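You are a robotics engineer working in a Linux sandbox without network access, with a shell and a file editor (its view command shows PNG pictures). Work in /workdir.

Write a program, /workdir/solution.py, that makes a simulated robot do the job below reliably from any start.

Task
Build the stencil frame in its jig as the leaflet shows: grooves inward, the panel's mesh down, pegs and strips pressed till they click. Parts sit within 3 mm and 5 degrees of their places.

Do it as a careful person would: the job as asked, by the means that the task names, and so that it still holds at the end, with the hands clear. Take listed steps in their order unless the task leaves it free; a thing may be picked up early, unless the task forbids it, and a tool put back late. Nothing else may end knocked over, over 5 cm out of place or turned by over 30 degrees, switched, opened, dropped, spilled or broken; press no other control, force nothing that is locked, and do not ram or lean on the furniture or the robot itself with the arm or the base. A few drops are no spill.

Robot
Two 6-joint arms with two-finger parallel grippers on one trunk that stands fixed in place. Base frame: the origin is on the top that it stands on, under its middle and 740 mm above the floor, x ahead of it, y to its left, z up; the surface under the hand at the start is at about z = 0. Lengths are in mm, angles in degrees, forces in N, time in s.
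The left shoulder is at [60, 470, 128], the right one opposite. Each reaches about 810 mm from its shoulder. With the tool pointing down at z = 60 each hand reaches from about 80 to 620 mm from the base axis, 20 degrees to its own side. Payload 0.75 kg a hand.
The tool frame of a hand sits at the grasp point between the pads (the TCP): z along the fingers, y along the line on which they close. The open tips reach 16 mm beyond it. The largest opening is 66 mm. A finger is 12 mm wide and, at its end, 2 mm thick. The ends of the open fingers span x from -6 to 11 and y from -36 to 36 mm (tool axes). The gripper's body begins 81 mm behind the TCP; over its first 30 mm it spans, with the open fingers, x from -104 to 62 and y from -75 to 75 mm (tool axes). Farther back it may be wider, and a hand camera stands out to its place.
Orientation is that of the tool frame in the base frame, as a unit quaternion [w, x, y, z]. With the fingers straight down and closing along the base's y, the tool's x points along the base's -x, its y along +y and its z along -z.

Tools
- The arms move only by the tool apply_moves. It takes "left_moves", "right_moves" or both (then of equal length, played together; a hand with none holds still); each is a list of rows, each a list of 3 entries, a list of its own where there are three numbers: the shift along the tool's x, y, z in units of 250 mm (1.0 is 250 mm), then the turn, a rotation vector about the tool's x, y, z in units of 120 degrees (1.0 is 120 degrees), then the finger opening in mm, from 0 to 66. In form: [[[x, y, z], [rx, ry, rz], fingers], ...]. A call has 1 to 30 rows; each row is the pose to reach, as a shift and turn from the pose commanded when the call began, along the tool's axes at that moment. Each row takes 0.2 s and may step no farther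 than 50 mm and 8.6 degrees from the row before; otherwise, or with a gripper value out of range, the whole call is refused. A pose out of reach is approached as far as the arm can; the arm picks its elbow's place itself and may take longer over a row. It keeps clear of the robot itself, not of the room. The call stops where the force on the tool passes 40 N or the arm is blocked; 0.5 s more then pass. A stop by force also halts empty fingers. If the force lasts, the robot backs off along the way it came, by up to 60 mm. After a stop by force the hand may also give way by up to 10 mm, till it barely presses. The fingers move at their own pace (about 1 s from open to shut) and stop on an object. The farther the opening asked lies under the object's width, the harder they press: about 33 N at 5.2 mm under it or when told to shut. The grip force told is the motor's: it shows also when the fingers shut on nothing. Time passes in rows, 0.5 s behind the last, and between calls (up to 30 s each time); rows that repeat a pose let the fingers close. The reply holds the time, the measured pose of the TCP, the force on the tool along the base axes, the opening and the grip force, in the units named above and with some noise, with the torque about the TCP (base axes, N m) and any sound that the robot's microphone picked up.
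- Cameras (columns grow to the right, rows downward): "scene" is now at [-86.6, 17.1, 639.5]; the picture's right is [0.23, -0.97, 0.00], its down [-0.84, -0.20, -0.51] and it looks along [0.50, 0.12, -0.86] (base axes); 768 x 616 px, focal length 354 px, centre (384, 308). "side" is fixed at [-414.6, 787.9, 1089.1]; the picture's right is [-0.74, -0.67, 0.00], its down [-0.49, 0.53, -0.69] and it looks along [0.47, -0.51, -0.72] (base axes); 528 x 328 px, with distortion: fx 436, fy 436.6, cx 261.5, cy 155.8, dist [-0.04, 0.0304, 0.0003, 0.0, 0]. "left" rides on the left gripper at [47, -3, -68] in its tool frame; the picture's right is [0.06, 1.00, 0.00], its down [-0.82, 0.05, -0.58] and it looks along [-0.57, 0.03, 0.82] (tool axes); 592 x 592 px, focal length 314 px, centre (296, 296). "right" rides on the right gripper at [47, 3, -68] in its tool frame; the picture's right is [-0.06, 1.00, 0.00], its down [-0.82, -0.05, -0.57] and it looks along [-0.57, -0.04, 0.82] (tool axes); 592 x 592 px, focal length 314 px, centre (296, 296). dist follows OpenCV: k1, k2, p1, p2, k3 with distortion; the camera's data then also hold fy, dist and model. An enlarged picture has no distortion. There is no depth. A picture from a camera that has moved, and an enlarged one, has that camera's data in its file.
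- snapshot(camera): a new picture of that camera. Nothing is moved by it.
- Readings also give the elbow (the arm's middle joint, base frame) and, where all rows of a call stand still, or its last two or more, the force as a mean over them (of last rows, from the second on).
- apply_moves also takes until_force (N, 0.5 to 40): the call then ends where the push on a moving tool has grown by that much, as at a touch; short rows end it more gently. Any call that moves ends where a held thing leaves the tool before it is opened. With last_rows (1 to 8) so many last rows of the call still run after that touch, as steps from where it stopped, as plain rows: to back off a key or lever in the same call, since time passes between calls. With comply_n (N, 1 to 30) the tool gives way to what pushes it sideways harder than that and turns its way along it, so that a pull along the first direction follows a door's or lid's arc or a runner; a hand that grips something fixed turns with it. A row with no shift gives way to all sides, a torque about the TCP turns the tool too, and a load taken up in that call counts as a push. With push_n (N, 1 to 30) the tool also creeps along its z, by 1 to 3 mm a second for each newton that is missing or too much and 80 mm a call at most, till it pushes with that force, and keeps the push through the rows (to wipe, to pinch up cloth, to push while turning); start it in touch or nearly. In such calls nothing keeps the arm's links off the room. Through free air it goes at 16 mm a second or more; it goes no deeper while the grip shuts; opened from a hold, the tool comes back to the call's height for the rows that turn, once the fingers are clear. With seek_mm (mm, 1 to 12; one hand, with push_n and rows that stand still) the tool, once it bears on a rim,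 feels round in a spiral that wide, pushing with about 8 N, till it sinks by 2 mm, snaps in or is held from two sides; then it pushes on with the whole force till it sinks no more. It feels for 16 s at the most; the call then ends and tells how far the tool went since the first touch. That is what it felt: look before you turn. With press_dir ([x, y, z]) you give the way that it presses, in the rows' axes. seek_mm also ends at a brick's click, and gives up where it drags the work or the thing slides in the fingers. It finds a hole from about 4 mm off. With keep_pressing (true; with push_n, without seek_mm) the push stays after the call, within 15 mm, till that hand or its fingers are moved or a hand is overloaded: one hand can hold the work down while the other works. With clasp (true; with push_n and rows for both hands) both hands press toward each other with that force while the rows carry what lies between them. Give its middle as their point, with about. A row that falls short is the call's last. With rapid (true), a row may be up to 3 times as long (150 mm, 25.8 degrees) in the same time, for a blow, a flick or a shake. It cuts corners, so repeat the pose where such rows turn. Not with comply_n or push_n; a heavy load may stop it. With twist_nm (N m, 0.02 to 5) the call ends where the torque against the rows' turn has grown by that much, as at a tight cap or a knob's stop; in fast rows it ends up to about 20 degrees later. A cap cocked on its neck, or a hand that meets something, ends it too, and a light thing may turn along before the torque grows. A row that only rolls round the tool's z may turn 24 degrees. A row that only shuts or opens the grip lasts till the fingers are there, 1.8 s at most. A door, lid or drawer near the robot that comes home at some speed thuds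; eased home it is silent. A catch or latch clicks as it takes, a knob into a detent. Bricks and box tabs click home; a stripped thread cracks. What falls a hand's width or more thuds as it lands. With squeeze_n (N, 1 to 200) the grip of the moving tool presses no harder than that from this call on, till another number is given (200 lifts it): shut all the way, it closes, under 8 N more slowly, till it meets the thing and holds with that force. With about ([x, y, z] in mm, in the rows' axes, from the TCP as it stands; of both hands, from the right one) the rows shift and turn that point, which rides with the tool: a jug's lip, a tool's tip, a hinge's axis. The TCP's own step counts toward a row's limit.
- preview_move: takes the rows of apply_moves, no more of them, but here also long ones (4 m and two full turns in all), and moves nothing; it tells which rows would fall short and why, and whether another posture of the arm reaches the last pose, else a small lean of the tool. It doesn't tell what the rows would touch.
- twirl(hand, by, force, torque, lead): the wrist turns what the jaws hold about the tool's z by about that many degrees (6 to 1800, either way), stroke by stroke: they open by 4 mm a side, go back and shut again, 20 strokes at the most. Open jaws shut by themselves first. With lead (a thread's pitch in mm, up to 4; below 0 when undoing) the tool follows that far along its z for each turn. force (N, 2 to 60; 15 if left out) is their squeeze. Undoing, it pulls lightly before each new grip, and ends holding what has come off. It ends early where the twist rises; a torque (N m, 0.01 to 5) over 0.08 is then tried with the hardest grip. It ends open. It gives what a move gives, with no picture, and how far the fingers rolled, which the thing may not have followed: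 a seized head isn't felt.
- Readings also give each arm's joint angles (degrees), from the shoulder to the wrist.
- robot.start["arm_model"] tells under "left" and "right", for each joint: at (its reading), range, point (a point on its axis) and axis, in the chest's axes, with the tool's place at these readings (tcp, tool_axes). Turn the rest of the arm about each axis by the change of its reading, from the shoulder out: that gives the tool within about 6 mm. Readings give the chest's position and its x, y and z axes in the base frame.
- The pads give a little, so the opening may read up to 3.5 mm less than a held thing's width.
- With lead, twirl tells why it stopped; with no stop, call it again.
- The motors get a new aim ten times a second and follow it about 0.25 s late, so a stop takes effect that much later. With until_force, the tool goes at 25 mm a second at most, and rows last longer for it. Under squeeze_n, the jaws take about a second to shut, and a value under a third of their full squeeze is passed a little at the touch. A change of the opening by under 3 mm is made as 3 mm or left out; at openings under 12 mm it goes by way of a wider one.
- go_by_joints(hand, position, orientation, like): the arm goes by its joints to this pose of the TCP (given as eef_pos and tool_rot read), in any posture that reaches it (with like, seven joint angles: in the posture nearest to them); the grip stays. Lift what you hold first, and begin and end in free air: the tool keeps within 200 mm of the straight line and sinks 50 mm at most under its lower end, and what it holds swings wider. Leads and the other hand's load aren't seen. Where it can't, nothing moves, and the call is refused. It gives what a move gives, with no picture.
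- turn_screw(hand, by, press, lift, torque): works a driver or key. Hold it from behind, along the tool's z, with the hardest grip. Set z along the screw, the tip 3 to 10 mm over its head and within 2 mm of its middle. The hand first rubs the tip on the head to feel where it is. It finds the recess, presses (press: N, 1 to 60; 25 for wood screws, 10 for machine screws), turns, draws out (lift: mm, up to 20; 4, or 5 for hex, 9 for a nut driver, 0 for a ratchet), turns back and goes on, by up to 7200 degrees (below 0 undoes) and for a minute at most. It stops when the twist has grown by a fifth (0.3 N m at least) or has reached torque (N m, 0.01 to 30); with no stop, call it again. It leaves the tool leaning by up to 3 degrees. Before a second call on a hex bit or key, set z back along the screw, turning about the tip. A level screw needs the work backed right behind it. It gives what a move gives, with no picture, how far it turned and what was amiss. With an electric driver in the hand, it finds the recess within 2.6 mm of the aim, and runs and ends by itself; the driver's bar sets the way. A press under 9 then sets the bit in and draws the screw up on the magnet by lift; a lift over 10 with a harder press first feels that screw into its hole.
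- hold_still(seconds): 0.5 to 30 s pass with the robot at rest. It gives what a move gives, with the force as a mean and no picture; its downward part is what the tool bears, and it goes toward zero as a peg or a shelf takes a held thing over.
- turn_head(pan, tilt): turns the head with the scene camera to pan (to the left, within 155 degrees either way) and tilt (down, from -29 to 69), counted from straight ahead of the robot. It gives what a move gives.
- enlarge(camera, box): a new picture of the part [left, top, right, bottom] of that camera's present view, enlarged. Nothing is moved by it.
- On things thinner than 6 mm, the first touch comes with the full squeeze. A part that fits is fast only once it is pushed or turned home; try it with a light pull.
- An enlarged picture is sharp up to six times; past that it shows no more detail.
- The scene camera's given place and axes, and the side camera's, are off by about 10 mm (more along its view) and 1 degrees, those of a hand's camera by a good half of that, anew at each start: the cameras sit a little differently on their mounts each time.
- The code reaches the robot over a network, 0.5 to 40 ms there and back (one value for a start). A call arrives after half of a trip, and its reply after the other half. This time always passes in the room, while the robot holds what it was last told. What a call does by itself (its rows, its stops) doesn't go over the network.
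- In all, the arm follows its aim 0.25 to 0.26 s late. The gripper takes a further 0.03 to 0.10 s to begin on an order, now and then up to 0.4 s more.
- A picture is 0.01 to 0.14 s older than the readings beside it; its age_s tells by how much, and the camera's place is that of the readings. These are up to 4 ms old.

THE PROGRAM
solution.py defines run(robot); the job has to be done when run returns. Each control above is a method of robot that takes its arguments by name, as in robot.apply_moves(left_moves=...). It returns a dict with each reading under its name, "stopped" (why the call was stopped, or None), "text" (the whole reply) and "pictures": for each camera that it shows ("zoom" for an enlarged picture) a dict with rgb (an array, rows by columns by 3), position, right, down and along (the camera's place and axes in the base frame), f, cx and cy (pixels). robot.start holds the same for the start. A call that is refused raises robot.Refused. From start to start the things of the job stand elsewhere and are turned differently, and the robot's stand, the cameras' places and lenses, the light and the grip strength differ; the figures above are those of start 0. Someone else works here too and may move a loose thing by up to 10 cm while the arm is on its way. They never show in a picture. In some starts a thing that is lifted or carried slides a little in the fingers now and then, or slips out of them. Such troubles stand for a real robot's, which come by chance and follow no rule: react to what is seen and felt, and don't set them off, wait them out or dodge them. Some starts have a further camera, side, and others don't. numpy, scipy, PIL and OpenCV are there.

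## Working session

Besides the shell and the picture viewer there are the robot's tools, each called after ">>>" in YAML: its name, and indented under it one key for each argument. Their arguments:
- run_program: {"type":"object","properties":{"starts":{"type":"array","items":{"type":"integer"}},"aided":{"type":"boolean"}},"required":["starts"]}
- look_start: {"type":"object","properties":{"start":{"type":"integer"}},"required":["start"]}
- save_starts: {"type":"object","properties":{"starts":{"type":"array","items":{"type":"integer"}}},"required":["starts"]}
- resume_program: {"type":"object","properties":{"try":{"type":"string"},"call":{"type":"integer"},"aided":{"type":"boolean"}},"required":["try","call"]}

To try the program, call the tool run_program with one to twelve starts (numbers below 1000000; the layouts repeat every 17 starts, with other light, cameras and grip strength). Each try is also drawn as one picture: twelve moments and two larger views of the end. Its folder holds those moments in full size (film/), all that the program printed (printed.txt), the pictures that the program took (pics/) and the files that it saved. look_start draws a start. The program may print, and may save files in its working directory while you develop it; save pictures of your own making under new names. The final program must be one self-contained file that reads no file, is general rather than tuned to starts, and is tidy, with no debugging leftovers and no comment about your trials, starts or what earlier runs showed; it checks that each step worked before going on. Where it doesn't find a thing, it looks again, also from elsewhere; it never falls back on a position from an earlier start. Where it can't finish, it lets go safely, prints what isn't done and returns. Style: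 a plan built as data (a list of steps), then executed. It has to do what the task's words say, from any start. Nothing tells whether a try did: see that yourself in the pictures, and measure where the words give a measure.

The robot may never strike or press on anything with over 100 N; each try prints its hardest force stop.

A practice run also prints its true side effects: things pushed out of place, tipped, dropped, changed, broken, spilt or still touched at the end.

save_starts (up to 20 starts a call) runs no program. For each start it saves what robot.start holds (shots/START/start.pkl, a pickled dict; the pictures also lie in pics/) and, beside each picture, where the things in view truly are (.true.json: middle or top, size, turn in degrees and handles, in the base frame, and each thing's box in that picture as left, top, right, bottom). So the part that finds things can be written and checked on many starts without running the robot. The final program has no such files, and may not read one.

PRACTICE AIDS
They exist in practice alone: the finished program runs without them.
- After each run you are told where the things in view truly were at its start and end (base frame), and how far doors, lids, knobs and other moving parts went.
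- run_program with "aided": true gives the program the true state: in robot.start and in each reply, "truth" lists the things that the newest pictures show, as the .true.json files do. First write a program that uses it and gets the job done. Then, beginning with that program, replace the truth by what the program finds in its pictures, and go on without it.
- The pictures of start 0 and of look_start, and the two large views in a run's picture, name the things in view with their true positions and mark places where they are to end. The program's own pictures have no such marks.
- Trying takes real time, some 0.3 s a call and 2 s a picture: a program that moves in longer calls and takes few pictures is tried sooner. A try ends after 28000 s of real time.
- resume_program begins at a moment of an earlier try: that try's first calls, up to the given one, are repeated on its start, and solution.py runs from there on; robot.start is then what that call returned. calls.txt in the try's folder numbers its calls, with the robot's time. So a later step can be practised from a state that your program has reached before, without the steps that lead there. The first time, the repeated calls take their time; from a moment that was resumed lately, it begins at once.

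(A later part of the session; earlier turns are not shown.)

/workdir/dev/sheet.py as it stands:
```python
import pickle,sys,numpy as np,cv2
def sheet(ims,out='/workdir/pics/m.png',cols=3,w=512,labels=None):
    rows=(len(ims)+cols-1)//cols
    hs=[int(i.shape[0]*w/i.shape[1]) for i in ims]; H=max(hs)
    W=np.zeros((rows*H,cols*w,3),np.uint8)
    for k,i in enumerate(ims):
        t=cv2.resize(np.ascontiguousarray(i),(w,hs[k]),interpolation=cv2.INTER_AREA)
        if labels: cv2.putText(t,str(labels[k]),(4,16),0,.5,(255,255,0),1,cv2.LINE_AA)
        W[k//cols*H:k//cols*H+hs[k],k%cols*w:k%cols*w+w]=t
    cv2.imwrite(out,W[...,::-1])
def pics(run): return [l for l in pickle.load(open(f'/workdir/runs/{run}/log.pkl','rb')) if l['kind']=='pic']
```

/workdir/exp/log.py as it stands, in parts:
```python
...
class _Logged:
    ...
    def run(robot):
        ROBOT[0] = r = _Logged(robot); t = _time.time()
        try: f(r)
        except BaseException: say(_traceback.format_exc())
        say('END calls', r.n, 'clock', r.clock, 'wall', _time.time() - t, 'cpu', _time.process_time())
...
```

```bash
cd /workdir; cut -c1-210 runs/017_start2/out.txt | head -120
```

```text
STEP long bar 57 107.6
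  pick long bar [-300.44  -70.85   18.04] tilt 0.27 cost 2.81 [('left', 34.0, 48.0)] lean 0.27
    lying long bar [ 0.15  0.03  1.08 -0.06 -0.05 -0.13] 0.96 #1@59
    reach 0.96 [ 0.51  0.82  0.59  0.68 -0.02  0.07]
    close 34 33.6 33.2
    fit long bar [-0.78 -0.05  0.17  0.85 -0.13  0.15] +- [0.27 0.05 0.15 0.32 0.09 0.03] [(220, 0.96)] [0. 0. 0. 0. 0. 0.] #2@66
  plan left 1.4 1.4 1 [('left', 33.6, 1)]
    view [ 48.79   6.09 116.24  58.22  49.86 -27.71]
    fit long bar [ 0.03  0.04 -0.   -0.31 -0.   -0.01] +- [0.24 0.04 0.14 0.26 0.08 0.03] [(220, 0.96), (199, 0.77)] [ 0.28  0.27  0.52  0.11 -0.   -0.03  0.26 -0.35  0.22  0.01  0.   -0.02] #3@71
    hover 0.88 [-0.54 -0.28 -0.31  0.08  0.12  0.05]
    enter -4.19 [-1.18 -0.61  4.81 -0.12  0.48  0.02] [-1.27 -0.65 -5.19]
    down [-0.19 -0.58  0.43 -0.08  0.15 -0.  ]
    down [ 0.25 -0.15 -0.13 -0.01  0.01  0.01]
    fit long bar [-0.18 -0.11 -0.3   0.44  0.07 -0.05] +- [0.18 0.1  0.18 0.33 0.09 0.06] [(220, 0.96), (217, 0.7)] [ 0.12  0.24  0.45  0.07 -0.03  0.01  0.22 -0.26  0.17  0.    0.02 -0.  ] #4@81
    placed True [ 0.07 -0.26 -0.3   0.43  0.08 -0.04] abs [ 0.07 -0.26 -0.3   0.43  0.08 -0.04]
STEP long bar 81 141.9
  pick long bar [-300.47 -134.95   17.89] tilt 0.46 cost 3.08 [('left', 34.0, 48.0)] lean 0.46
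    lying long bar [ 0.37 -0.07  1.05 -0.29 -0.02 -0.06] 0.96 #5@84
    reach 0.56 [-0.46 -0.05 -0.56  0.04  0.07  0.13]
    close 34 33.6 32.7
    fit long bar [ 0.38 -0.03 -0.65  0.14 -0.13  0.17] +- [0.24 0.06 0.15 0.32 0.08 0.03] [(220, 0.96)] [0. 0. 0. 0. 0. 0.] #6@90
  plan left 1.59 1.59 0 [('left', 33.6, 0)]
    view [ 81.04  44.27  50.18 -39.61  64.91 128.87]
    fit long bar [ 0.22  0.08  0.   -0.23 -0.03 -0.04] +- [0.21 0.05 0.13 0.25 0.07 0.03] [(220, 0.91), (220, 0.64)] [ 0.4   0.14  0.53 -0.06 -0.03  0.03  0.19 -0.42  0.09  0.09 -0.01  0.01 -0.31 -0.54  0.17] #
    hover 0.5 [ 0.3   0.05  0.76  0.07  0.07 -0.05]
    enter -6.2 [-0.79 -1.19  2.8  -0.61  0.72 -0.05] [-0.92 -1.29 -7.2 ]
    down [-0.68 -1.38 -0.05 -0.14  0.12 -0.01]
    down [-0.24 -0.62  0.07  0.06 -0.   -0.01]
    fit long bar [-0.29 -0.09 -0.37 -0.34 -0.11  0.03] +- [0.18 0.12 0.12 0.29 0.07 0.06] [(220, 0.92), (220, 0.63)] [ 0.34 -0.01  0.43  0.02  0.    0.08  0.47 -0.49 -0.09  0.15  0.06  0.03  0.11  0.01 -0.  ] #
    placed True [ 0.05 -0.53 -0.37  0.4   0.11  0.02] abs [ 0.05 -0.53 -0.37  0.4   0.11  0.02]
STEP short bar 109 187.1
  pick short bar [295.1   78.16  18.85] tilt 0.35 cost 2.8 [('right', 34.0, 48.0)] lean 0.35
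    lying short bar [ 0.31  0.02  0.05  0.32  0.12 -0.01] 0.9 #9@113
    reach 0.69 [ 0.27 -0.06 -0.69 -0.19 -0.04  0.07]
    close 34 33.3 33.2
    fit short bar [-0.86  0.08 -0.34 -0.56 -0.31 -0.01] +- [0.16 0.05 0.13 0.32 0.09 0.03] [(220, 0.88)] [ 0. -0.  0.  0. -0.  0.] #10@118
  plan right 1.46 1.46 0 [('right', 33.3, 1)]
    view [-37.47  13.07 109.25 -60.2   57.91  15.92]
    fit short bar [-0.68 -0.01  0.1   0.23  0.21 -0.  ] +- [0.15 0.04 0.11 0.24 0.07 0.03] [(220, 0.86), (220, 0.87)] [-0.02  0.15  0.15  0.02 -0.04  0.04  0.33 -0.31 -0.05  0.06  0.1   0.14  0.04  0.52  0.16  
    hover 1.09 [ 0.35 -0.22 -1.64  0.   -0.36  0.09]
    enter -0.14 [-1.36  0.88  9.86  0.38  0.21  0.09] [-1.4   0.94 -0.14]
    fit short bar [-0.07 -0.01  0.02  0.06 -0.22 -0.01] +- [0.16 0.04 0.11 0.24 0.07 0.03] [(220, 0.86), (220, 0.86)] [-0.13  0.31  0.32 -0.01 -0.03  0.03  0.31 -0.31  0.02  0.05  0.1   0.14 -0.56  0.04  0.12  
    hover 0.73 [ 0.36 -0.07 -0.88 -0.19 -0.03 -0.06]
    enter -0.27 [-0.15  0.62  9.73  0.    0.2  -0.07] [-0.19  0.62 -0.27]
    fit short bar [ 0.07  0.01 -0.02  0.01  0.22 -0.  ] +- [0.2  0.04 0.12 0.24 0.08 0.03] [(220, 0.87), (220, 0.86)] [ 0.05  0.2   0.05  0.   -0.03  0.06  0.19 -0.27 -0.01  0.04  0.09  0.14 -0.06  0.01  0.01  
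    hover 1.19 [-0.55  0.24  0.38  0.18  0.08 -0.07]
    enter -2.41 [-0.78  0.09  7.59  0.01  0.05 -0.15] [-0.79  0.09 -2.41]
    fit short bar [-0.11 -0.   -0.06  0.22 -1.51  0.07] +- [0.2  0.04 0.12 0.24 0.08 0.03] [(220, 0.87), (220, 0.87)] [-0.16  0.18  0.24  0.   -0.04  0.04  0.13 -0.5  -0.08  0.12  0.06  0.15  0.06  0.37  0.04  
    hover 0.54 [ 0.1   0.25 -0.11 -0.24 -0.08 -0.07]
    enter -6.58 [ 0.58 -0.67  3.42 -0.76 -0.55 -0.11] [ 0.67 -0.81 -6.58]
    down [-0.96  1.45  0.01 -0.02  0.06 -0.  ]
    down [ 0.16  0.85 -0.09  0.06  0.04  0.06]
    fit short bar [ 0.47  0.03 -0.17  0.28  0.01  0.06] +- [0.15 0.12 0.14 0.27 0.08 0.07] [(220, 0.91), (220, 0.88)] [-0.09  0.04 -0.16  0.04 -0.08  0.09  0.28 -0.32 -0.1   0.06  0.07  0.13 -0.23  0.61  0.01 -
    placed True [ 0.32  1.03 -0.17  0.05  0.32  0.11] abs [ 0.31  1.47 -0.17  0.05  0.32  0.24]
STEP short bar 152 244.4
  pick short bar [332.49 228.19   9.98] tilt 0.74 cost 9.01 [('right', 34.0, 48.0), ('left', 34.0, 46.0)] lean 15.2
    lying short bar [-0.34  0.1  -0.23 -0.33  0.19 -0.24] 0.86 #16@157
    reach 0.91 [-0.73  0.53  0.38  0.26  0.12 -0.05]
    close 34 33.3 32.7
    fit short bar [-0.02  0.03 -0.27  0.51  0.11  0.07] +- [0.11 0.05 0.09 0.32 0.15 0.1 ] [(212, 0.89)] [-0.  0. -0. -0.  0.  0.] #17@163
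  plan right inf 6.35 1 [('right', 33.3, 15), ('left', 34.0, 15)]
    fit short bar [-0.04  0.04 -0.02 -0.01  0.11 -0.03] +- [0.11 0.05 0.09 0.28 0.13 0.08] [(213, 0.9), (220, 0.92)] [-0.27 -0.08 -0.06  0.01 -0.02  0.01  0.27  0.08  0.06 -0.01  0.01  0.01] #18@170
    reach 1.0 [ 0.38 -0.34 -1.   -0.16 -0.04 -0.07]
    close 34 33.3 33.4
    fit short bar [-1.11 -0.04  0.1   0.31 -0.33  0.15] +- [0.11 0.05 0.09 0.29 0.13 0.09] [(220, 0.9), (220, 0.83)] [ 0.46  0.28  0.39  0.02 -0.02  0.09 -0.18  0.22 -0.15 -0.   -0.06  0.01  0.06 -0.17  0.02  0
  plan left 1.81 1.81 1 [('left', 33.3, 15)]
    view [ 75.3   39.84  57.42 -10.75  49.12  76.02]
    fit short bar [-0.41  0.    0.16 -0.1   0.25 -0.04] +- [0.12 0.04 0.09 0.24 0.1  0.07] [(220, 0.94), (220, 0.75)] [ 0.34 -0.52  0.04  0.01  0.06 -0.04  0.05 -0.55  0.07  0.    0.04 -0.15  0.41 -0.67 -0.13  
    hover 0.4 [ 0.11  0.09 -0.09  0.09 -0.28  0.04]
    enter -0.48 [ 0.89  0.77  9.52  0.04 -0.5   0.17] [ 0.99  0.78 -0.48]
    fit short bar [ 0.08  0.   -0.05  0.01  0.05  0.01] +- [0.12 0.04 0.09 0.24 0.11 0.07] [(220, 0.94), (220, 0.74)] [ 0.45 -0.41  0.21  0.03  0.05 -0.04  0.04 -0.51 -0.04 -0.02  0.06 -0.18  0.22 -0.39 -0.22  
    hover 0.46 [-0.05  0.07  0.46 -0.32 -0.25 -0.18]
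    enter -4.47 [-0.6  -0.64  5.53 -0.83  0.06 -0.15] [-0.6  -0.79 -4.47]
    down [-0.01 -0.34  0.16 -0.18 -0.02 -0.  ]
    down [ 0.01 -0.22  0.06 -0.21 -0.   -0.01]
    fit short bar [ 0.02 -0.36 -0.58  0.54  0.21 -0.05] +- [0.14 0.12 0.18 0.34 0.09 0.06] [(220, 0.91), (220, 0.69)] [ 0.16 -0.38 -0.1   0.01  0.15 -0.17 -0.14 -0.3  -0.35  0.04  0.05 -0.06 -0.58  0.13 -0.12  
    placed True [ 0.06 -0.49 -0.58  0.   -0.55 -0.3 ] abs [-0.1  -0.76 -0.58  0.   -0.55  0.12]
STEP peg 201 332.6
  pick peg [ 420.25 -165.19   17.74] tilt 91.98 cost 6.99 [('right', 18.0, 32.0)] lean 31.98
    lying peg [-0.74 -1.07 -0.55  0.39  0.56 -0.79] 0.84 #23@204
    reach 0.79 [ 0.12 -0.37 -0.79 -0.09 -0.11 -0.34]
    close 18.0 16.6 32.6
    fit peg [-0.43  0.23 -1.2   2.42 -0.97 -0.97] +- [0.16 0.13 0.33 2.01 0.47 1.16] [(57, 0.97)] [-0. -0.  0. -0. -0. -0.] #24@209
  plan right 3.85 3.85 1 [('right', 16.6, 59)]
    view [-43.45  34.94  73.68 -41.33  87.17  27.9 ]
    fit peg [ 0.03  0.14 -0.03  0.52  0.05 -0.15] +- [0.07 0.12 0.13 1.96 0.31 1.15] [(58, 0.98), (48, 0.91)] [-0.02  0.07  0.19  0.11 -0.09  0.02  0.06  0.72  0.45 -0.04  0.11  0.01  0.4  -0.81 -0.27 -0.1   0.
    hover 0.65 [ 0.34  0.2  -0.67 -0.12  0.04  0.2 ]
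    enter -5.08 [ 1.38  0.31 12.92 -0.19 -0.01  0.1 ] [ 1.36  0.23 -2.08]
    down [0.   0.6  8.16 0.23 0.27 0.1 ]
    down [-0.32  0.64  8.05  0.3   0.34  0.14]
    fit peg [-1.16  0.72 -0.23 -2.36 -6.53  0.04] +- [0.18 0.1  0.07 0.62 0.71 3.  ] [(66, 0.92), (82, 0.72)] [ 0.14 -0.45  0.58  0.06 -0.13  0.1  -0.15  0.13  0.58  0.02  0.13  0.18  0.71 -1.09  0.15 -0.29  0.
    placed True [-0.41 -1.    7.82  7.23 -0.21  0.17] abs [-0.15  0.87  7.82  7.23 -0.23  0.36]
    press left 3 [-0.13 -0.31  8.04] [5.4, -13.3, 19.6]
    press left 8 [-0.82 -0.16  8.15] [8.4, -20.3, 30.6]
  STOP 231 stopped in row 4 (left hand): the force on the tool passed its limit at 40 N (the readings are from after the stop); the commanded pose is now the measured one
    press left 14 [-0.92 -0.2   8.26] [1.7, -4.8, 2.8]
    fit peg [ 0.02  0.1   4.74  0.2  -1.23 -0.  ] +- [0.74 0.73 1.2  1.75 2.41 3.  ] [(60, 0.91)] [ 0.01  0.02 -0.19  0.01  0.01  0.  ] #27@234
    pressed True [-0.27  0.27  4.82] 8.37
STEP peg 234 390.6
  pick peg [180.67  23.4   17.7 ] tilt 91.39 cost 7.3 [('right', 7.8, 21.8), ('left', 18.0, 30.0)] lean 1.39
    lying peg [ 0.7  -0.98 -0.13  0.17 -0.18  1.14] 0.78 #28@240
    reach 1.01 [-0.88  0.5   0.53  0.35  0.64 -0.1 ]
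    close 7.8 6.4 32.8
    fit peg [-0.12  0.06  0.49 -0.01 -0.08 -0.47] +- [0.1  0.15 0.34 3.   0.53 0.54] [(64, 0.98)] [ 0. -0. -0. -0. -0.  0.] #29@249
  plan right inf 5.54 0 [('right', 6.4, 90), ('left', 18.0, 15)]
    fit peg [ 0.11  0.09 -0.38 -0.04  0.04  0.15] +- [0.07 0.14 0.22 2.98 0.45 0.46] [(64, 0.98), (61, 0.55)] [-0.45  0.41  0.33 -0.18 -0.1  -0.06  0.46  0.12  0.2   0.    0.    0.06  0.05  1.26  0.02 -0.1  -0.
    reach 0.82 [-0.75  0.34 -0.63 -0.16  0.22 -0.25]
    close 18.0 16.3 32.6
    fit peg [ 0.1  -0.06  0.21 -0.11  0.05  0.02] +- [0.15 0.13 0.24 0.55 0.4  1.49] [(42, 0.91), (58, 0.93)] [-0.22  0.79  0.14 -0.01 -0.03 -0.07 -0.39  0.32  0.13 -0.02 -0.08 -0.08 -0.8   0.24  0.28  0.01  0.
  plan left 1.57 1.57 2 [('left', 16.3, 15)]
    view [ 76.42  36.73  73.75 -63.14  22.84 160.01]
    fit peg [-0.09  0.06  0.08  0.12  0.22 -0.01] +- [0.12 0.15 0.18 0.64 0.43 1.49] [(42, 0.83), (34, 0.96)] [-0.25 -0.61  0.1   0.09 -0.24 -0.06 -0.41  0.21 -0.4   0.12 -0.09 -0.05 -0.58  0.88 -0.04  0.    0.
    hover 0.32 [ 0.14 -0.13 -0.53  0.18 -0.16  0.77]
    enter -3.84 [-0.33 -0.82 14.16 -0.15  0.09  0.76] [-0.42 -0.88 -0.84]
    down [ 0.38  0.38  9.32  0.18 -0.25 -0.09]
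    down [ 0.32  0.3   7.73  0.21 -0.27 -0.1 ]
    fit peg [-0.05  0.49 -0.52 -0.05  0.08  0.03] +- [0.21 0.17 0.16 1.01 1.26 3.  ] [(59, 0.92), (86, 0.59)] [-0.07 -0.17 -0.16 -0.09 -0.12  0.07 -0.23  0.21  0.24 -0.01 -0.14  0.05  0.75 -0.95 -0.09 -0.14 -2.
    placed True [ 0.01  0.39  7.22  0.16 -0.18 -0.  ] abs [-0.31  0.08  7.22  0.16 -0.18  0.15]
    press left 3 [-0.47 -0.82  6.59] [0.7, 0.0, 10.8]
    press left 8 [-0.58 -1.27  2.75] [8.5, -5.3, 20.1]
```

```bash
cd /workdir; tail -n +121 runs/017_start2/out.txt | grep -v '^    \(fit\|view\|reach\|hover\)' | cut -c1-150 | grep -v '^    [~^]\|^  File' | head -90; echo; tail -8 runs/017_start6/out.txt | cut -c1-150; tail -16 runs/017_start3/out.txt | cut -c1-170
```

```text
    press left 14 [-0.81 -0.71  0.77] [1.9, -0.3, 30.1]
  STOP 290 stopped in row 3 (left hand): the force on the tool passed its limit at 40 N (the readings are from after the stop); the commanded pose is 
    press left 20 [-0.36 -0.69  0.6 ] [1.6, -1.7, 3.8]
    pressed True [-1.01 -1.24 -1.06] 1.54
STEP peg 293 492.8
  pick peg [ 313.94 -107.88   17.78] tilt 91.67 cost 9.33 [('right', 12.0, 26.0), ('left', 18.0, 30.0)] lean 1.67
    lying peg [ 0.11 -1.68  1.17 -1.08  2.69  1.14] 0.68 #35@297
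    close 12.0 10.9 32.4
  plan right inf 6.05 0 [('right', 10.9, 89), ('left', 18.0, 15)]
    close 18.0 16.3 33.1
  plan left 1.66 1.66 3 [('left', 16.3, 19)]
    enter -4.1 [-1.4   0.45 13.9  -0.15  0.86  0.02] [-1.64  0.4  -1.1 ]
    down [-0.21  1.03  8.5   0.24  0.18 -0.15]
    down [-0.33  0.97  7.51  0.29  0.06 -0.15]
    placed True [ 0.07  0.05  7.16  0.12 -4.62 -0.32] abs [ 0.51 -0.95  7.16  0.1  -4.62  0.23]
    press left 3 [ 0.06 -0.58  6.55] [4.1, -7.2, 14.3]
    press left 8 [-0.07 -0.8   5.04] [3.9, -3.2, 20.7]
    press left 14 [-0.64 -1.24  0.81] [6.2, -6.9, 27.8]
  STOP 344 stopped in row 4 (left hand): the force on the tool passed its limit at 49 N (the readings are from after the stop); the commanded pose is 
    press left 20 [ 0.01 -1.09  0.62] [0.6, -0.3, 1.6]
    pressed True [ 0.24 -0.76 -1.43] 4.43
STEP peg 347 587.0
  pick peg [ 213.87 -160.8    18.74] tilt 92.02 cost 9.77 [('right', 12.0, 26.0), ('left', 18.0, 30.0)] lean 2.02
    lying peg [ 0.19  2.21 -1.18  0.07 -1.26 -1.24] 0.82 #42@352
    close 12.0 10.9 33.4
  plan right inf 6.37 0 [('right', 10.9, 92), ('left', 18.0, 30)]
    close 18.0 16.3 33.5
  plan left 2.2 2.2 0 [('left', 16.3, 32)]
    enter -4.82 [-0.62  0.97 13.18  0.32  0.24 -0.  ] [-0.69  1.04 -1.82]
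    down [ 0.63  1.14 11.71  0.48 -0.23 -0.1 ]
    down [ 0.82  1.23 10.65  0.53 -0.33 -0.11]
    placed True [ 0.24  0.4  10.59  1.04 -0.97  0.31] abs [ 0.72 -0.06 10.59  1.05 -0.97 -0.16]
    press right 3 [0.47 3.4  4.64] [16.1, 16.4, 13.7]
    press right 8 [ 1.    2.15 -0.17] [14.0, 14.1, 20.9]
  STOP 408 stopped in row 4 (right hand): the force on the tool passed its limit at 40 N (the readings are from after the stop); the commanded pose is
    press right 14 [1.13 1.66 0.14] [-11.9, -12.3, -3.7]
    pressed True [ 0.89 -0.34 -0.91] 2.38
STEP panel 411 702.4
  pick panel [-300.37   70.15   17.95] tilt 0.06 cost 2.97 [('left', 10.0, 24.0)] lean 0.06
    lying panel [-2.25 -0.04  1.57 -1.13 -0.03 -0.03] 0.97 #49@416
    close 10 9.9 32.9
  plan left 1.78 1.78 0 [('left', 9.9, 3)]
    enter -3.21 [-0.56  0.39 11.79  0.42 -0.25  0.22] [-0.45  0.5   1.79]
    down [ 0.32 -0.77  8.64 -0.05 -0.17  0.15]
    down [ 0.42 -0.76  8.54 -0.06 -0.16  0.06]
    placed True [-0.51 -0.48  0.9  -0.2   1.04  0.53] abs [-0.81 -1.29  0.9  -0.2   1.04  0.33]
STEP strip 442 748.0
  pick strip [ 332.11 -200.18    7.84] tilt 0.73 cost 2.8 [('right', 23.0, 37.0)] lean 0.73
    lying strip [0.03 0.43 0.   0.28 2.11 0.15] 0.77 #53@446
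    close 23.0 22.1 33.9
  plan right 1.41 1.41 4 [('right', 22.1, 3)]
    enter 5.96 [-2.07  0.25 14.96  0.95  0.   -0.09] [-2.07  0.41  6.46]
    enter 5.19 [-1.04  0.74 14.19  0.42  0.11 -0.02] [-1.06  0.8   5.69]
    enter 4.54 [-1.    1.5  13.54  0.38  0.17  0.06] [-1.03  1.54  5.04]
    enter 4.19 [-1.48  0.4  13.19  1.    0.05  0.01] [-1.49  0.54  4.69]
    enter 4.87 [-1.99  0.61 13.87  0.76 -1.17 -0.08] [-1.83  0.71  5.37]
    enter 5.1 [ 0.11 -0.   14.1   0.42  0.21 -0.05] [0.07 0.04 5.6 ]
Traceback (most recent call last):
<run_path>.Trouble: a strip will not go in

END calls 518 clock 847.2 wall 1507.98 cpu 38.46

  File "solution.py", line 1990, in run
    try: f(r)
         ~^^^
  File "solution.py", line 2011, in run
    part = min(c.loose(kind), key=lambda p: min([x[0] for x in first_holds(c, p, c.hands)], default=99))
ValueError: min() iterable argument is empty

END calls 78 clock 134.0 wall 187.11 cpu 14.02
    ~~~~~^^^^^^^^^
  File "solution.py", line 1898, in bring
    hand = pick_up(cell, part)
  File "solution.py", line 1820, in pick_up
    hand.slide(shifted(hand.tool, 35 * UP), 10, 2)
    ~~~~~~~~~~^^^^^^^^^^^^^^^^^^^^^^^^^^^^^^^^^^^^
  File "solution.py", line 796, in slide
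    return self.follow(path, rest)
           ~~~~~~~~~~~^^^^^^^^^^^^
  File "solution.py", line 780, in follow
    done = self.send(list(commands) + [commands[-1]] * rest)
  File "solution.py", line 769, in send
    raise Trouble(f'the {self.held.kind} has slipped in the fingers')
<run_path>.Trouble: the panel has slipped in the fingers

END calls 423 clock 704.2 wall 1198.12 cpu 35.28
```

```bash
cd /workdir; cat > dev/calls.py <<'E'
import pickle,glob
def calls(run):
    f=open(f'/workdir/runs/{run}/calls.pkl','rb'); out=[]
    while True:
        try: out.append(pickle.load(f))
        except EOFError: return out
E
python3 - <<'E'
import sys; sys.path.insert(0,'/workdir/dev')
from calls import *
import collections
C=calls('017_start2'); print(collections.Counter(k for c in C for k in c[2]))
print(C[289][2]['text'])
for r in ('017_start2','017_start3'):
    for i,c in enumerate(calls(r)):
        if 'click' in c[2]['text'] or 'thud' in c[2]['text'] or 'sound' in c[2]['text']: print(r,i,[l for l in c[2]['text'].split('\n') if 'click' in l or 'thud' in l or 'sound' in l])
E
grep -v '^    \(fit\|view\|reach\|hover\|lying\|close\)' runs/017_start3/out.txt | grep -v '^    [~^]\|^  File' | cut -c1-130 | grep 'STEP\|placed\|press\|pick\|STOP\|TEXT'| tail -48; grep -A3 'lying panel' runs/017_start3/out.txt
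```

```text
Counter({'stopped': 519, 'text': 519, 'pictures': 519, 'clock': 402, 'left_eef_pos': 402, 'left_tool_rot': 402, 'left_ft_force': 402, 'left_torque': 402, 'left_grip_width': 402, 'left_grasp_force': 402, 'left_joint angles': 402, 'left_elbow': 402, 'right_eef_pos': 402, 'right_tool_rot': 402, 'right_ft_force': 402, 'right_torque': 402, 'right_grip_width': 402, 'right_grasp_force': 402, 'right_joint angles': 402, 'right_elbow': 402, 'chest position': 402, 'chest axes': 402, 'head pan, tilt': 402, 'stops so far': 240, "right joints allow a turn about the tool's z of": 212, 'left_mean force': 195, 'right_mean force': 195, "left joints allow a turn about the tool's z of": 182, 'taken': 105, '4.77 times; it has an f, cx and cy of its own': 8, '2.00 times; it has an f, cx and cy of its own': 4, 'heard': 3, 'stopped in row 4 (left hand)': 2, 'arm_model': 1, 'stopped in row 3 (left hand)': 1, 'stopped in row 4 (right hand)': 1})
clock: 488.6
left_eef_pos: [454.0, 201.9, 70.8]
left_tool_rot: [-0.011, 0.721, -0.692, -0.023]
left_ft_force: [1.9, -0.3, 30.1]
left_torque: [-0.48, -0.18, 0.0]
left_grip_width: 0.0
left_grasp_force: 23.3
left_joint angles: [34.9, 29.3, 0.0, 78.2, -1.7, 74.9, 127.7]
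left_elbow: [222.9, 355.8, 360.0]
right_eef_pos: [313.4, -539.8, 294.8]
right_tool_rot: [-0.013, 0.136, 0.991, -0.008]
right_ft_force: [0.3, -0.4, 5.9]
right_torque: [0.14, 0.27, -0.01]
right_grip_width: 65.9
right_grasp_force: 0.1
right_joint angles: [-14.6, -16.1, 0.0, 94.2, -1.1, 103.3, 0.8]
right_elbow: [34.9, -464.1, 432.9]
left joints allow a turn about the tool's z of: [300.0, -40.0]
chest position: [0.0, 0.1, 128.0]
chest axes: [[1.0, 0.0, 0.0005], [0.0, 1.0, 0.0002], [-0.0005, -0.0002, 1.0]]
head pan, tilt: [-0.1, 52.0]
heard: snap
stops so far: 1, the hardest at 40 N
    placed True [ 0.65 -0.47 -0.12  0.03  0.14 -0.07] abs [ 0.65 -0.47 -0.12  0.03  0.14 -0.07]
STEP long bar 79 138.5
  pick long bar [-261.24 -234.92   14.78] tilt 2.76 cost 3.42 [('left', 34.0, 48.0)] lean 17.69
    placed True [-0.34  0.47 -0.32 -0.63  0.11 -0.03] abs [-0.34  0.47 -0.32 -0.63  0.11 -0.03]
STEP short bar 105 184.4
  pick short bar [295.21 140.29  18.73] tilt 0.14 cost 2.8 [('right', 34.0, 48.0)] lean 0.14
    placed True [-0.63  0.18 -0.4   0.09  0.1   0.19] abs [-0.54  0.49 -0.4   0.09  0.1   0.62]
STEP short bar 133 226.8
  pick short bar [295.05  77.94  19.1 ] tilt 1.34 cost 9.0 [('right', 34.0, 48.0), ('left', 34.0, 46.0)] lean 15.05
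    placed True [-1.   -0.69 -0.28  0.2   0.15 -0.02] abs [-1.1  -1.07 -0.28  0.2   0.15  0.38]
STEP peg 178 302.5
  pick peg [428.12  98.95  18.23] tilt 92.41 cost 7.15 [('right', 7.8, 21.8), ('left', 18.0, 30.0)] lean 12.59
    placed True [-0.07 -0.31  7.12  3.39  2.62  0.16] abs [-0.39  0.29  7.12  3.39  2.62  0.34]
    press left 3 [-1.68  0.23  5.03] [4.9, -3.9, 11.8]
    press left 8 [-2.6  -0.5  -0.32] [8.1, -5.7, 18.2]
  STOP 223 stopped in row 4 (left hand): the force on the tool passed its limit at 40 N (the readings are from after the stop); th
    press left 14 [-3.33 -0.33  0.16] [-1.6, 1.4, -0.2]
    pressed True [-1.41  0.69 -0.68] 3.32
STEP peg 226 383.7
  pick peg [480.26 -99.     8.91] tilt 92.06 cost 6.48 [('right', 18.0, 32.0)] lean 32.06
  pick peg [480.39 -97.76   7.6 ] tilt 92.46 cost 7.35 [('right', 7.8, 21.8), ('left', 18.0, 30.0)] lean 2.46
    placed True [1.42 0.39 7.26 1.15 2.2  0.61] abs [0.64 0.07 7.26 1.15 2.2  0.59]
    press left 3 [-0.99  0.46  7.61] [-2.7, 3.4, 12.5]
    press left 8 [-1.13  0.16  7.45] [-1.7, 2.9, 22.2]
    press left 14 [-1.72  0.11  7.21] [0.8, 1.1, 33.6]
  STOP 278 stopped in row 2 (left hand): the force on the tool passed its limit at 44 N (the readings are from after the stop); th
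    press left 20 [-1.6  -0.82  8.14] [-0.7, 0.2, 4.0]
    pressed True [0.95 1.35 3.99] 6.6
STEP peg 281 478.3
  pick peg [ 457.85 -133.6    14.62] tilt 179.72 cost 7.32 [('right', 7.8, 21.8), ('left', 18.0, 30.0)] lean 0.28
    placed True [ 0.57 -0.29  9.12 -0.73 -1.73  0.01] abs [ 1.29 -0.12  9.12 -0.74 -1.73  0.78]
    press left 3 [0.09 0.06 5.77] [3.8, -8.5, 10.3]
    press left 8 [-0.28 -0.2   1.  ] [2.1, -6.7, 18.2]
  STOP 348 stopped in row 4 (left hand): the force on the tool passed its limit at 40 N (the readings are from after the stop); th
    press left 14 [ 1.14 -0.69  1.3 ] [-8.4, 17.0, -3.1]
    pressed True [ 1.56  1.54 -2.83] 3.13
STEP peg 351 583.1
  pick peg [ 139.9  -168.73   11.94] tilt 105.61 cost 9.84 [('left', 12.0, 26.0), ('right', 18.0, 30.0)] lean 21.52
    placed True [0.05 0.12 5.76 1.03 0.11 0.16] abs [-1.26  1.6   5.76  1.03  0.1   0.71]
    press right 3 [ 0.51 -1.44  4.88] [-3.4, -3.5, 11.0]
    press right 8 [ 1.24 -2.38  0.82] [5.2, 4.8, 22.6]
  STOP 405 stopped in row 4 (right hand): the force on the tool passed its limit at 42 N (the readings are from after the stop); t
    press right 14 [ 0.76 -1.62  0.59] [-2.0, -2.9, -1.6]
    pressed True [-1.12  0.75 -0.97] 1.79
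STEP panel 408 680.5
  pick panel [-303.29  106.09   18.23] tilt 0.13 cost 3.02 [('left', 10.0, 24.0)] lean 0.13
  STOP 423 stopped in row 5 (left hand): the held thing left the tool; the commanded pose is now the measured one
    hand = pick_up(cell, part)
    lying panel [ 0.1  -3.18  2.52 -0.28 -1.06 -0.04] 0.96 #50@413
    reach 0.6 [ 0.4   0.14  0.6   0.83 -0.31  0.15]
    close 10 10.0 33.5
  STOP 423 stopped in row 5 (left hand): the held thing left the tool; the commanded pose is now the measured one
```

```bash
cd /workdir; python3 - <<'E'
import sys; sys.path.insert(0,'/workdir/dev')
from calls import *
for r in ('017_start2','017_start3'):
    print(r,[(i,c[2]['heard']) for i,c in enumerate(calls(r)) if 'heard' in c[2]])
from sheet import sheet
import cv2
f=['017_start3/fit050','017_start2/fit049','017_start2/fit050','017_start2/fit052']
ims=[cv2.imread(f'runs/{x}.jpg')[:,:592,::-1] for x in f]
ims+= [cv2.imread('runs/017_start2/fit052.jpg')[:,592:,::-1],cv2.imread('runs/017_start2/fit056.jpg')[:,592:,::-1]]
sheet(ims,cols=3,w=450)
E
grep 'fit panel\|fit strip' runs/017_start2/out.txt | sed 's/\] \[[^[]*#/] #/' | head -7
```

```text
017_start2 [(289, 'snap'), (343, 'snap'), (407, 'snap')]
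017_start3 [(222, 'snap'), (348, 'snap'), (404, 'snap')]
    fit panel [ 2.26 -0.11 -0.02  2.83  0.22  0.23] +- [1.51 0.05 0.56 0.98 0.5  0.06] [(99, 1.0)] #50@428
    fit panel [-0.17  0.28  2.59 -1.72 -1.2   0.22] +- [0.35 0.04 0.21 0.18 0.12 0.04] [(100, 0.93), (220, 0.49)] #51@433
    fit panel [ 0.99 -0.24  0.9   0.15 -1.2   0.47] +- [0.57 0.52 0.55 0.21 0.14 0.12] [(184, 0.53), (220, 0.52)] #52@442
    fit strip [-0.03  0.06  0.63  2.5  -1.72  0.03] +- [0.07 0.04 0.21 1.1  0.41 0.1 ] [(86, 0.95)] #54@454
    fit strip [-0.4  -0.01  0.01  0.04  1.47 -0.19] +- [0.07 0.04 0.22 1.08 0.39 0.1 ] [(85, 0.95)] #55@457
    fit strip [ 0.56 -0.05 -0.42 -0.82  0.38  0.02] +- [0.07 0.04 0.21 1.07 0.38 0.1 ] [(85, 0.94)] #56@471
    fit strip [ 0.02 -0.01 -0.09 -0.8  -0.44 -0.01] +- [0.07 0.04 0.21 1.09 0.39 0.1 ] [(85, 0.93)] #57@481Traceback (most recent call last):
  File "<stdin>", line 10, in <module>
  File "/workdir/dev/sheet.py", line 4, in sheet
    hs=[int(i.shape[0]*w/i.shape[1]) for i in ims]; H=max(hs)
            ~~~~~~~~~~~~^~~~~~~~~~~
ZeroDivisionError: division by zero
```

View /workdir/pics/m.png

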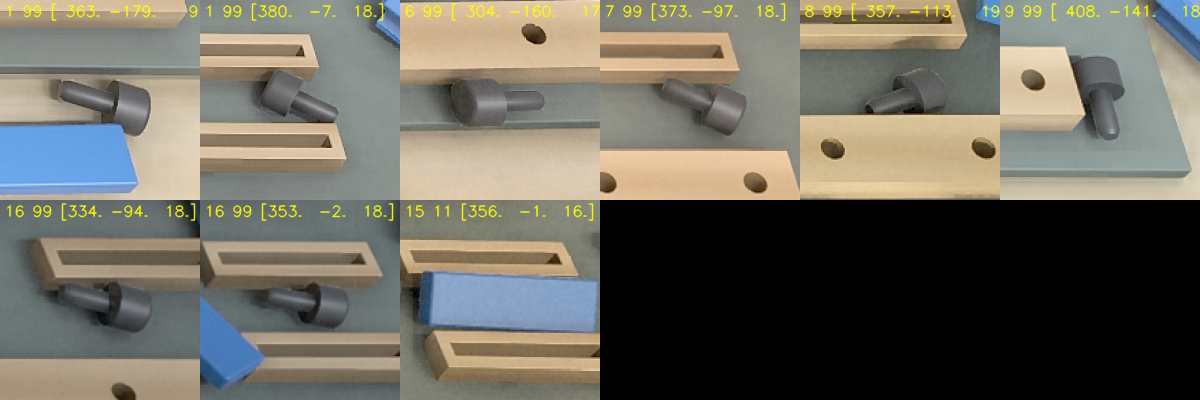

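```bash
cd /workdir; cat > dev/fits.py <<'E'
"""fits.py run n[l|r] ... -> pics/m.png"""
import sys,cv2,os; sys.path.insert(0,'/workdir/dev')
from sheet import sheet
ims=[];lab=[];run=None
for a in sys.argv[1:]:
    if 'start' in a: run=a; continue
    im=cv2.imread(f'/workdir/runs/{run}/fit{int(a.rstrip("lr")):03d}.jpg')[...,::-1]
    for k in range(im.shape[1]//592):
        if a[-1] in 'lr' and 'lr'[k]!=a[-1]: continue
        ims.append(im[:,592*k:592*k+592]); lab.append(f'{run[4:]} #{a}')
sheet(ims,cols=min(len(ims),int(os.environ.get('C',3))),w=int(os.environ.get('W',420)),labels=lab)
E
python3 dev/fits.py 017_start3 50 017_start2 50 51 52
```

```text
(no output)
```

View /workdir/pics/m.png

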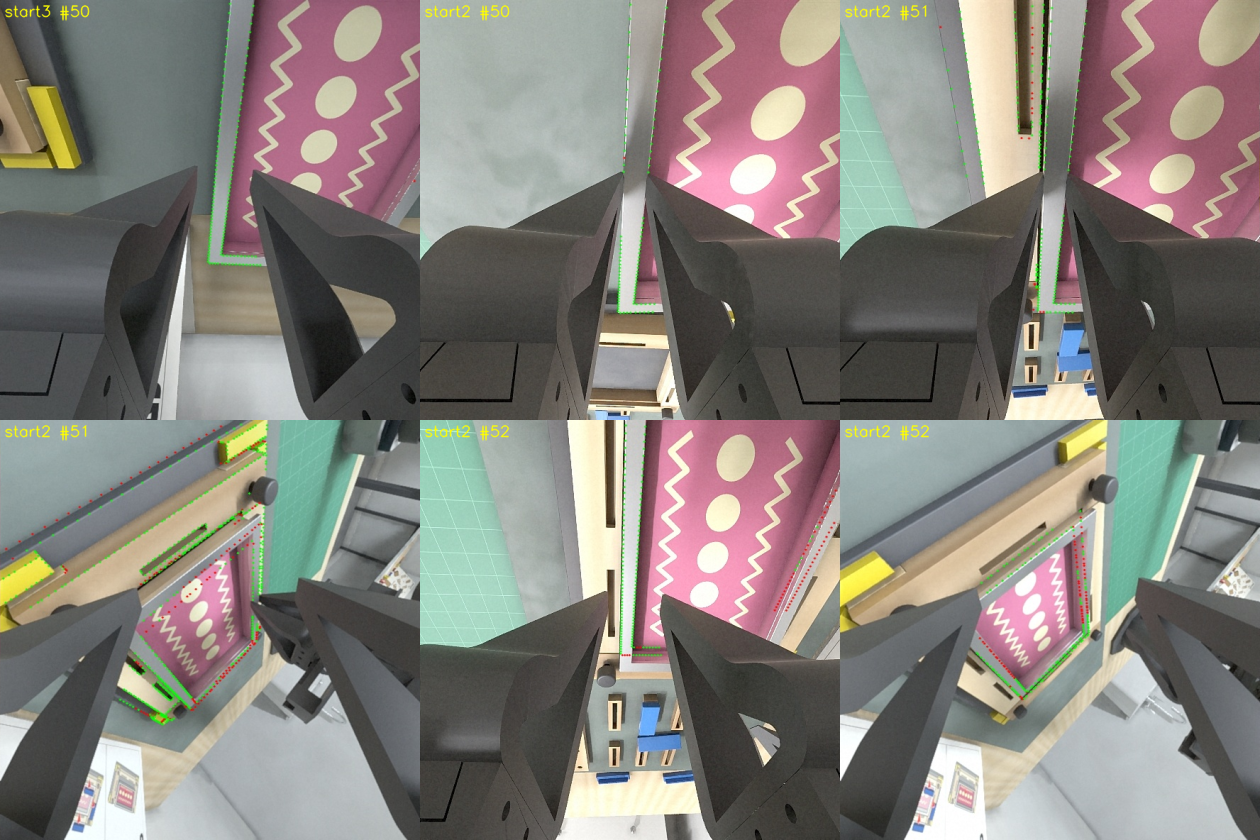

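```bash
cd /workdir && ls && wc -l src/*.py exp/*.py dev/*.py
```

```text
dev
exp
pics
runs
shots
solution.py
src
start0
     9 src/0_head.py
    88 src/a_math.py
   108 src/b_shape.py
    91 src/c_parts.py
   208 src/d_fit.py
   101 src/e_arm.py
    53 src/f_terrain.py
   153 src/g_hand.py
    84 src/h_survey.py
   197 src/i_find.py
    95 src/j_room.py
   194 src/k_grasp.py
   154 src/l_cell.py
    61 src/m_plan.py
   134 src/n_watch.py
   197 src/o_skill.py
    22 exp/e1.py
    10 exp/e2.py
    45 exp/log.py
    21 exp/servo.py
    18 exp/steps.py
    32 dev/armdata.py
    26 dev/armfit.py
    25 dev/armfit2.py
     7 dev/build.py
     6 dev/calls.py
    64 dev/dry.py
    11 dev/fits.py
     2 dev/geom.py
    94 dev/geomfit.py
    61 dev/kin0.py
    25 dev/load.py
    10 dev/mkcells.py
    20 dev/play.py
     8 dev/plot.py
    11 dev/sheet.py
    26 dev/stiff.py
     4 dev/sub.py
    25 dev/t_plan.py
    33 dev/t_survey.py
  2533 total
```

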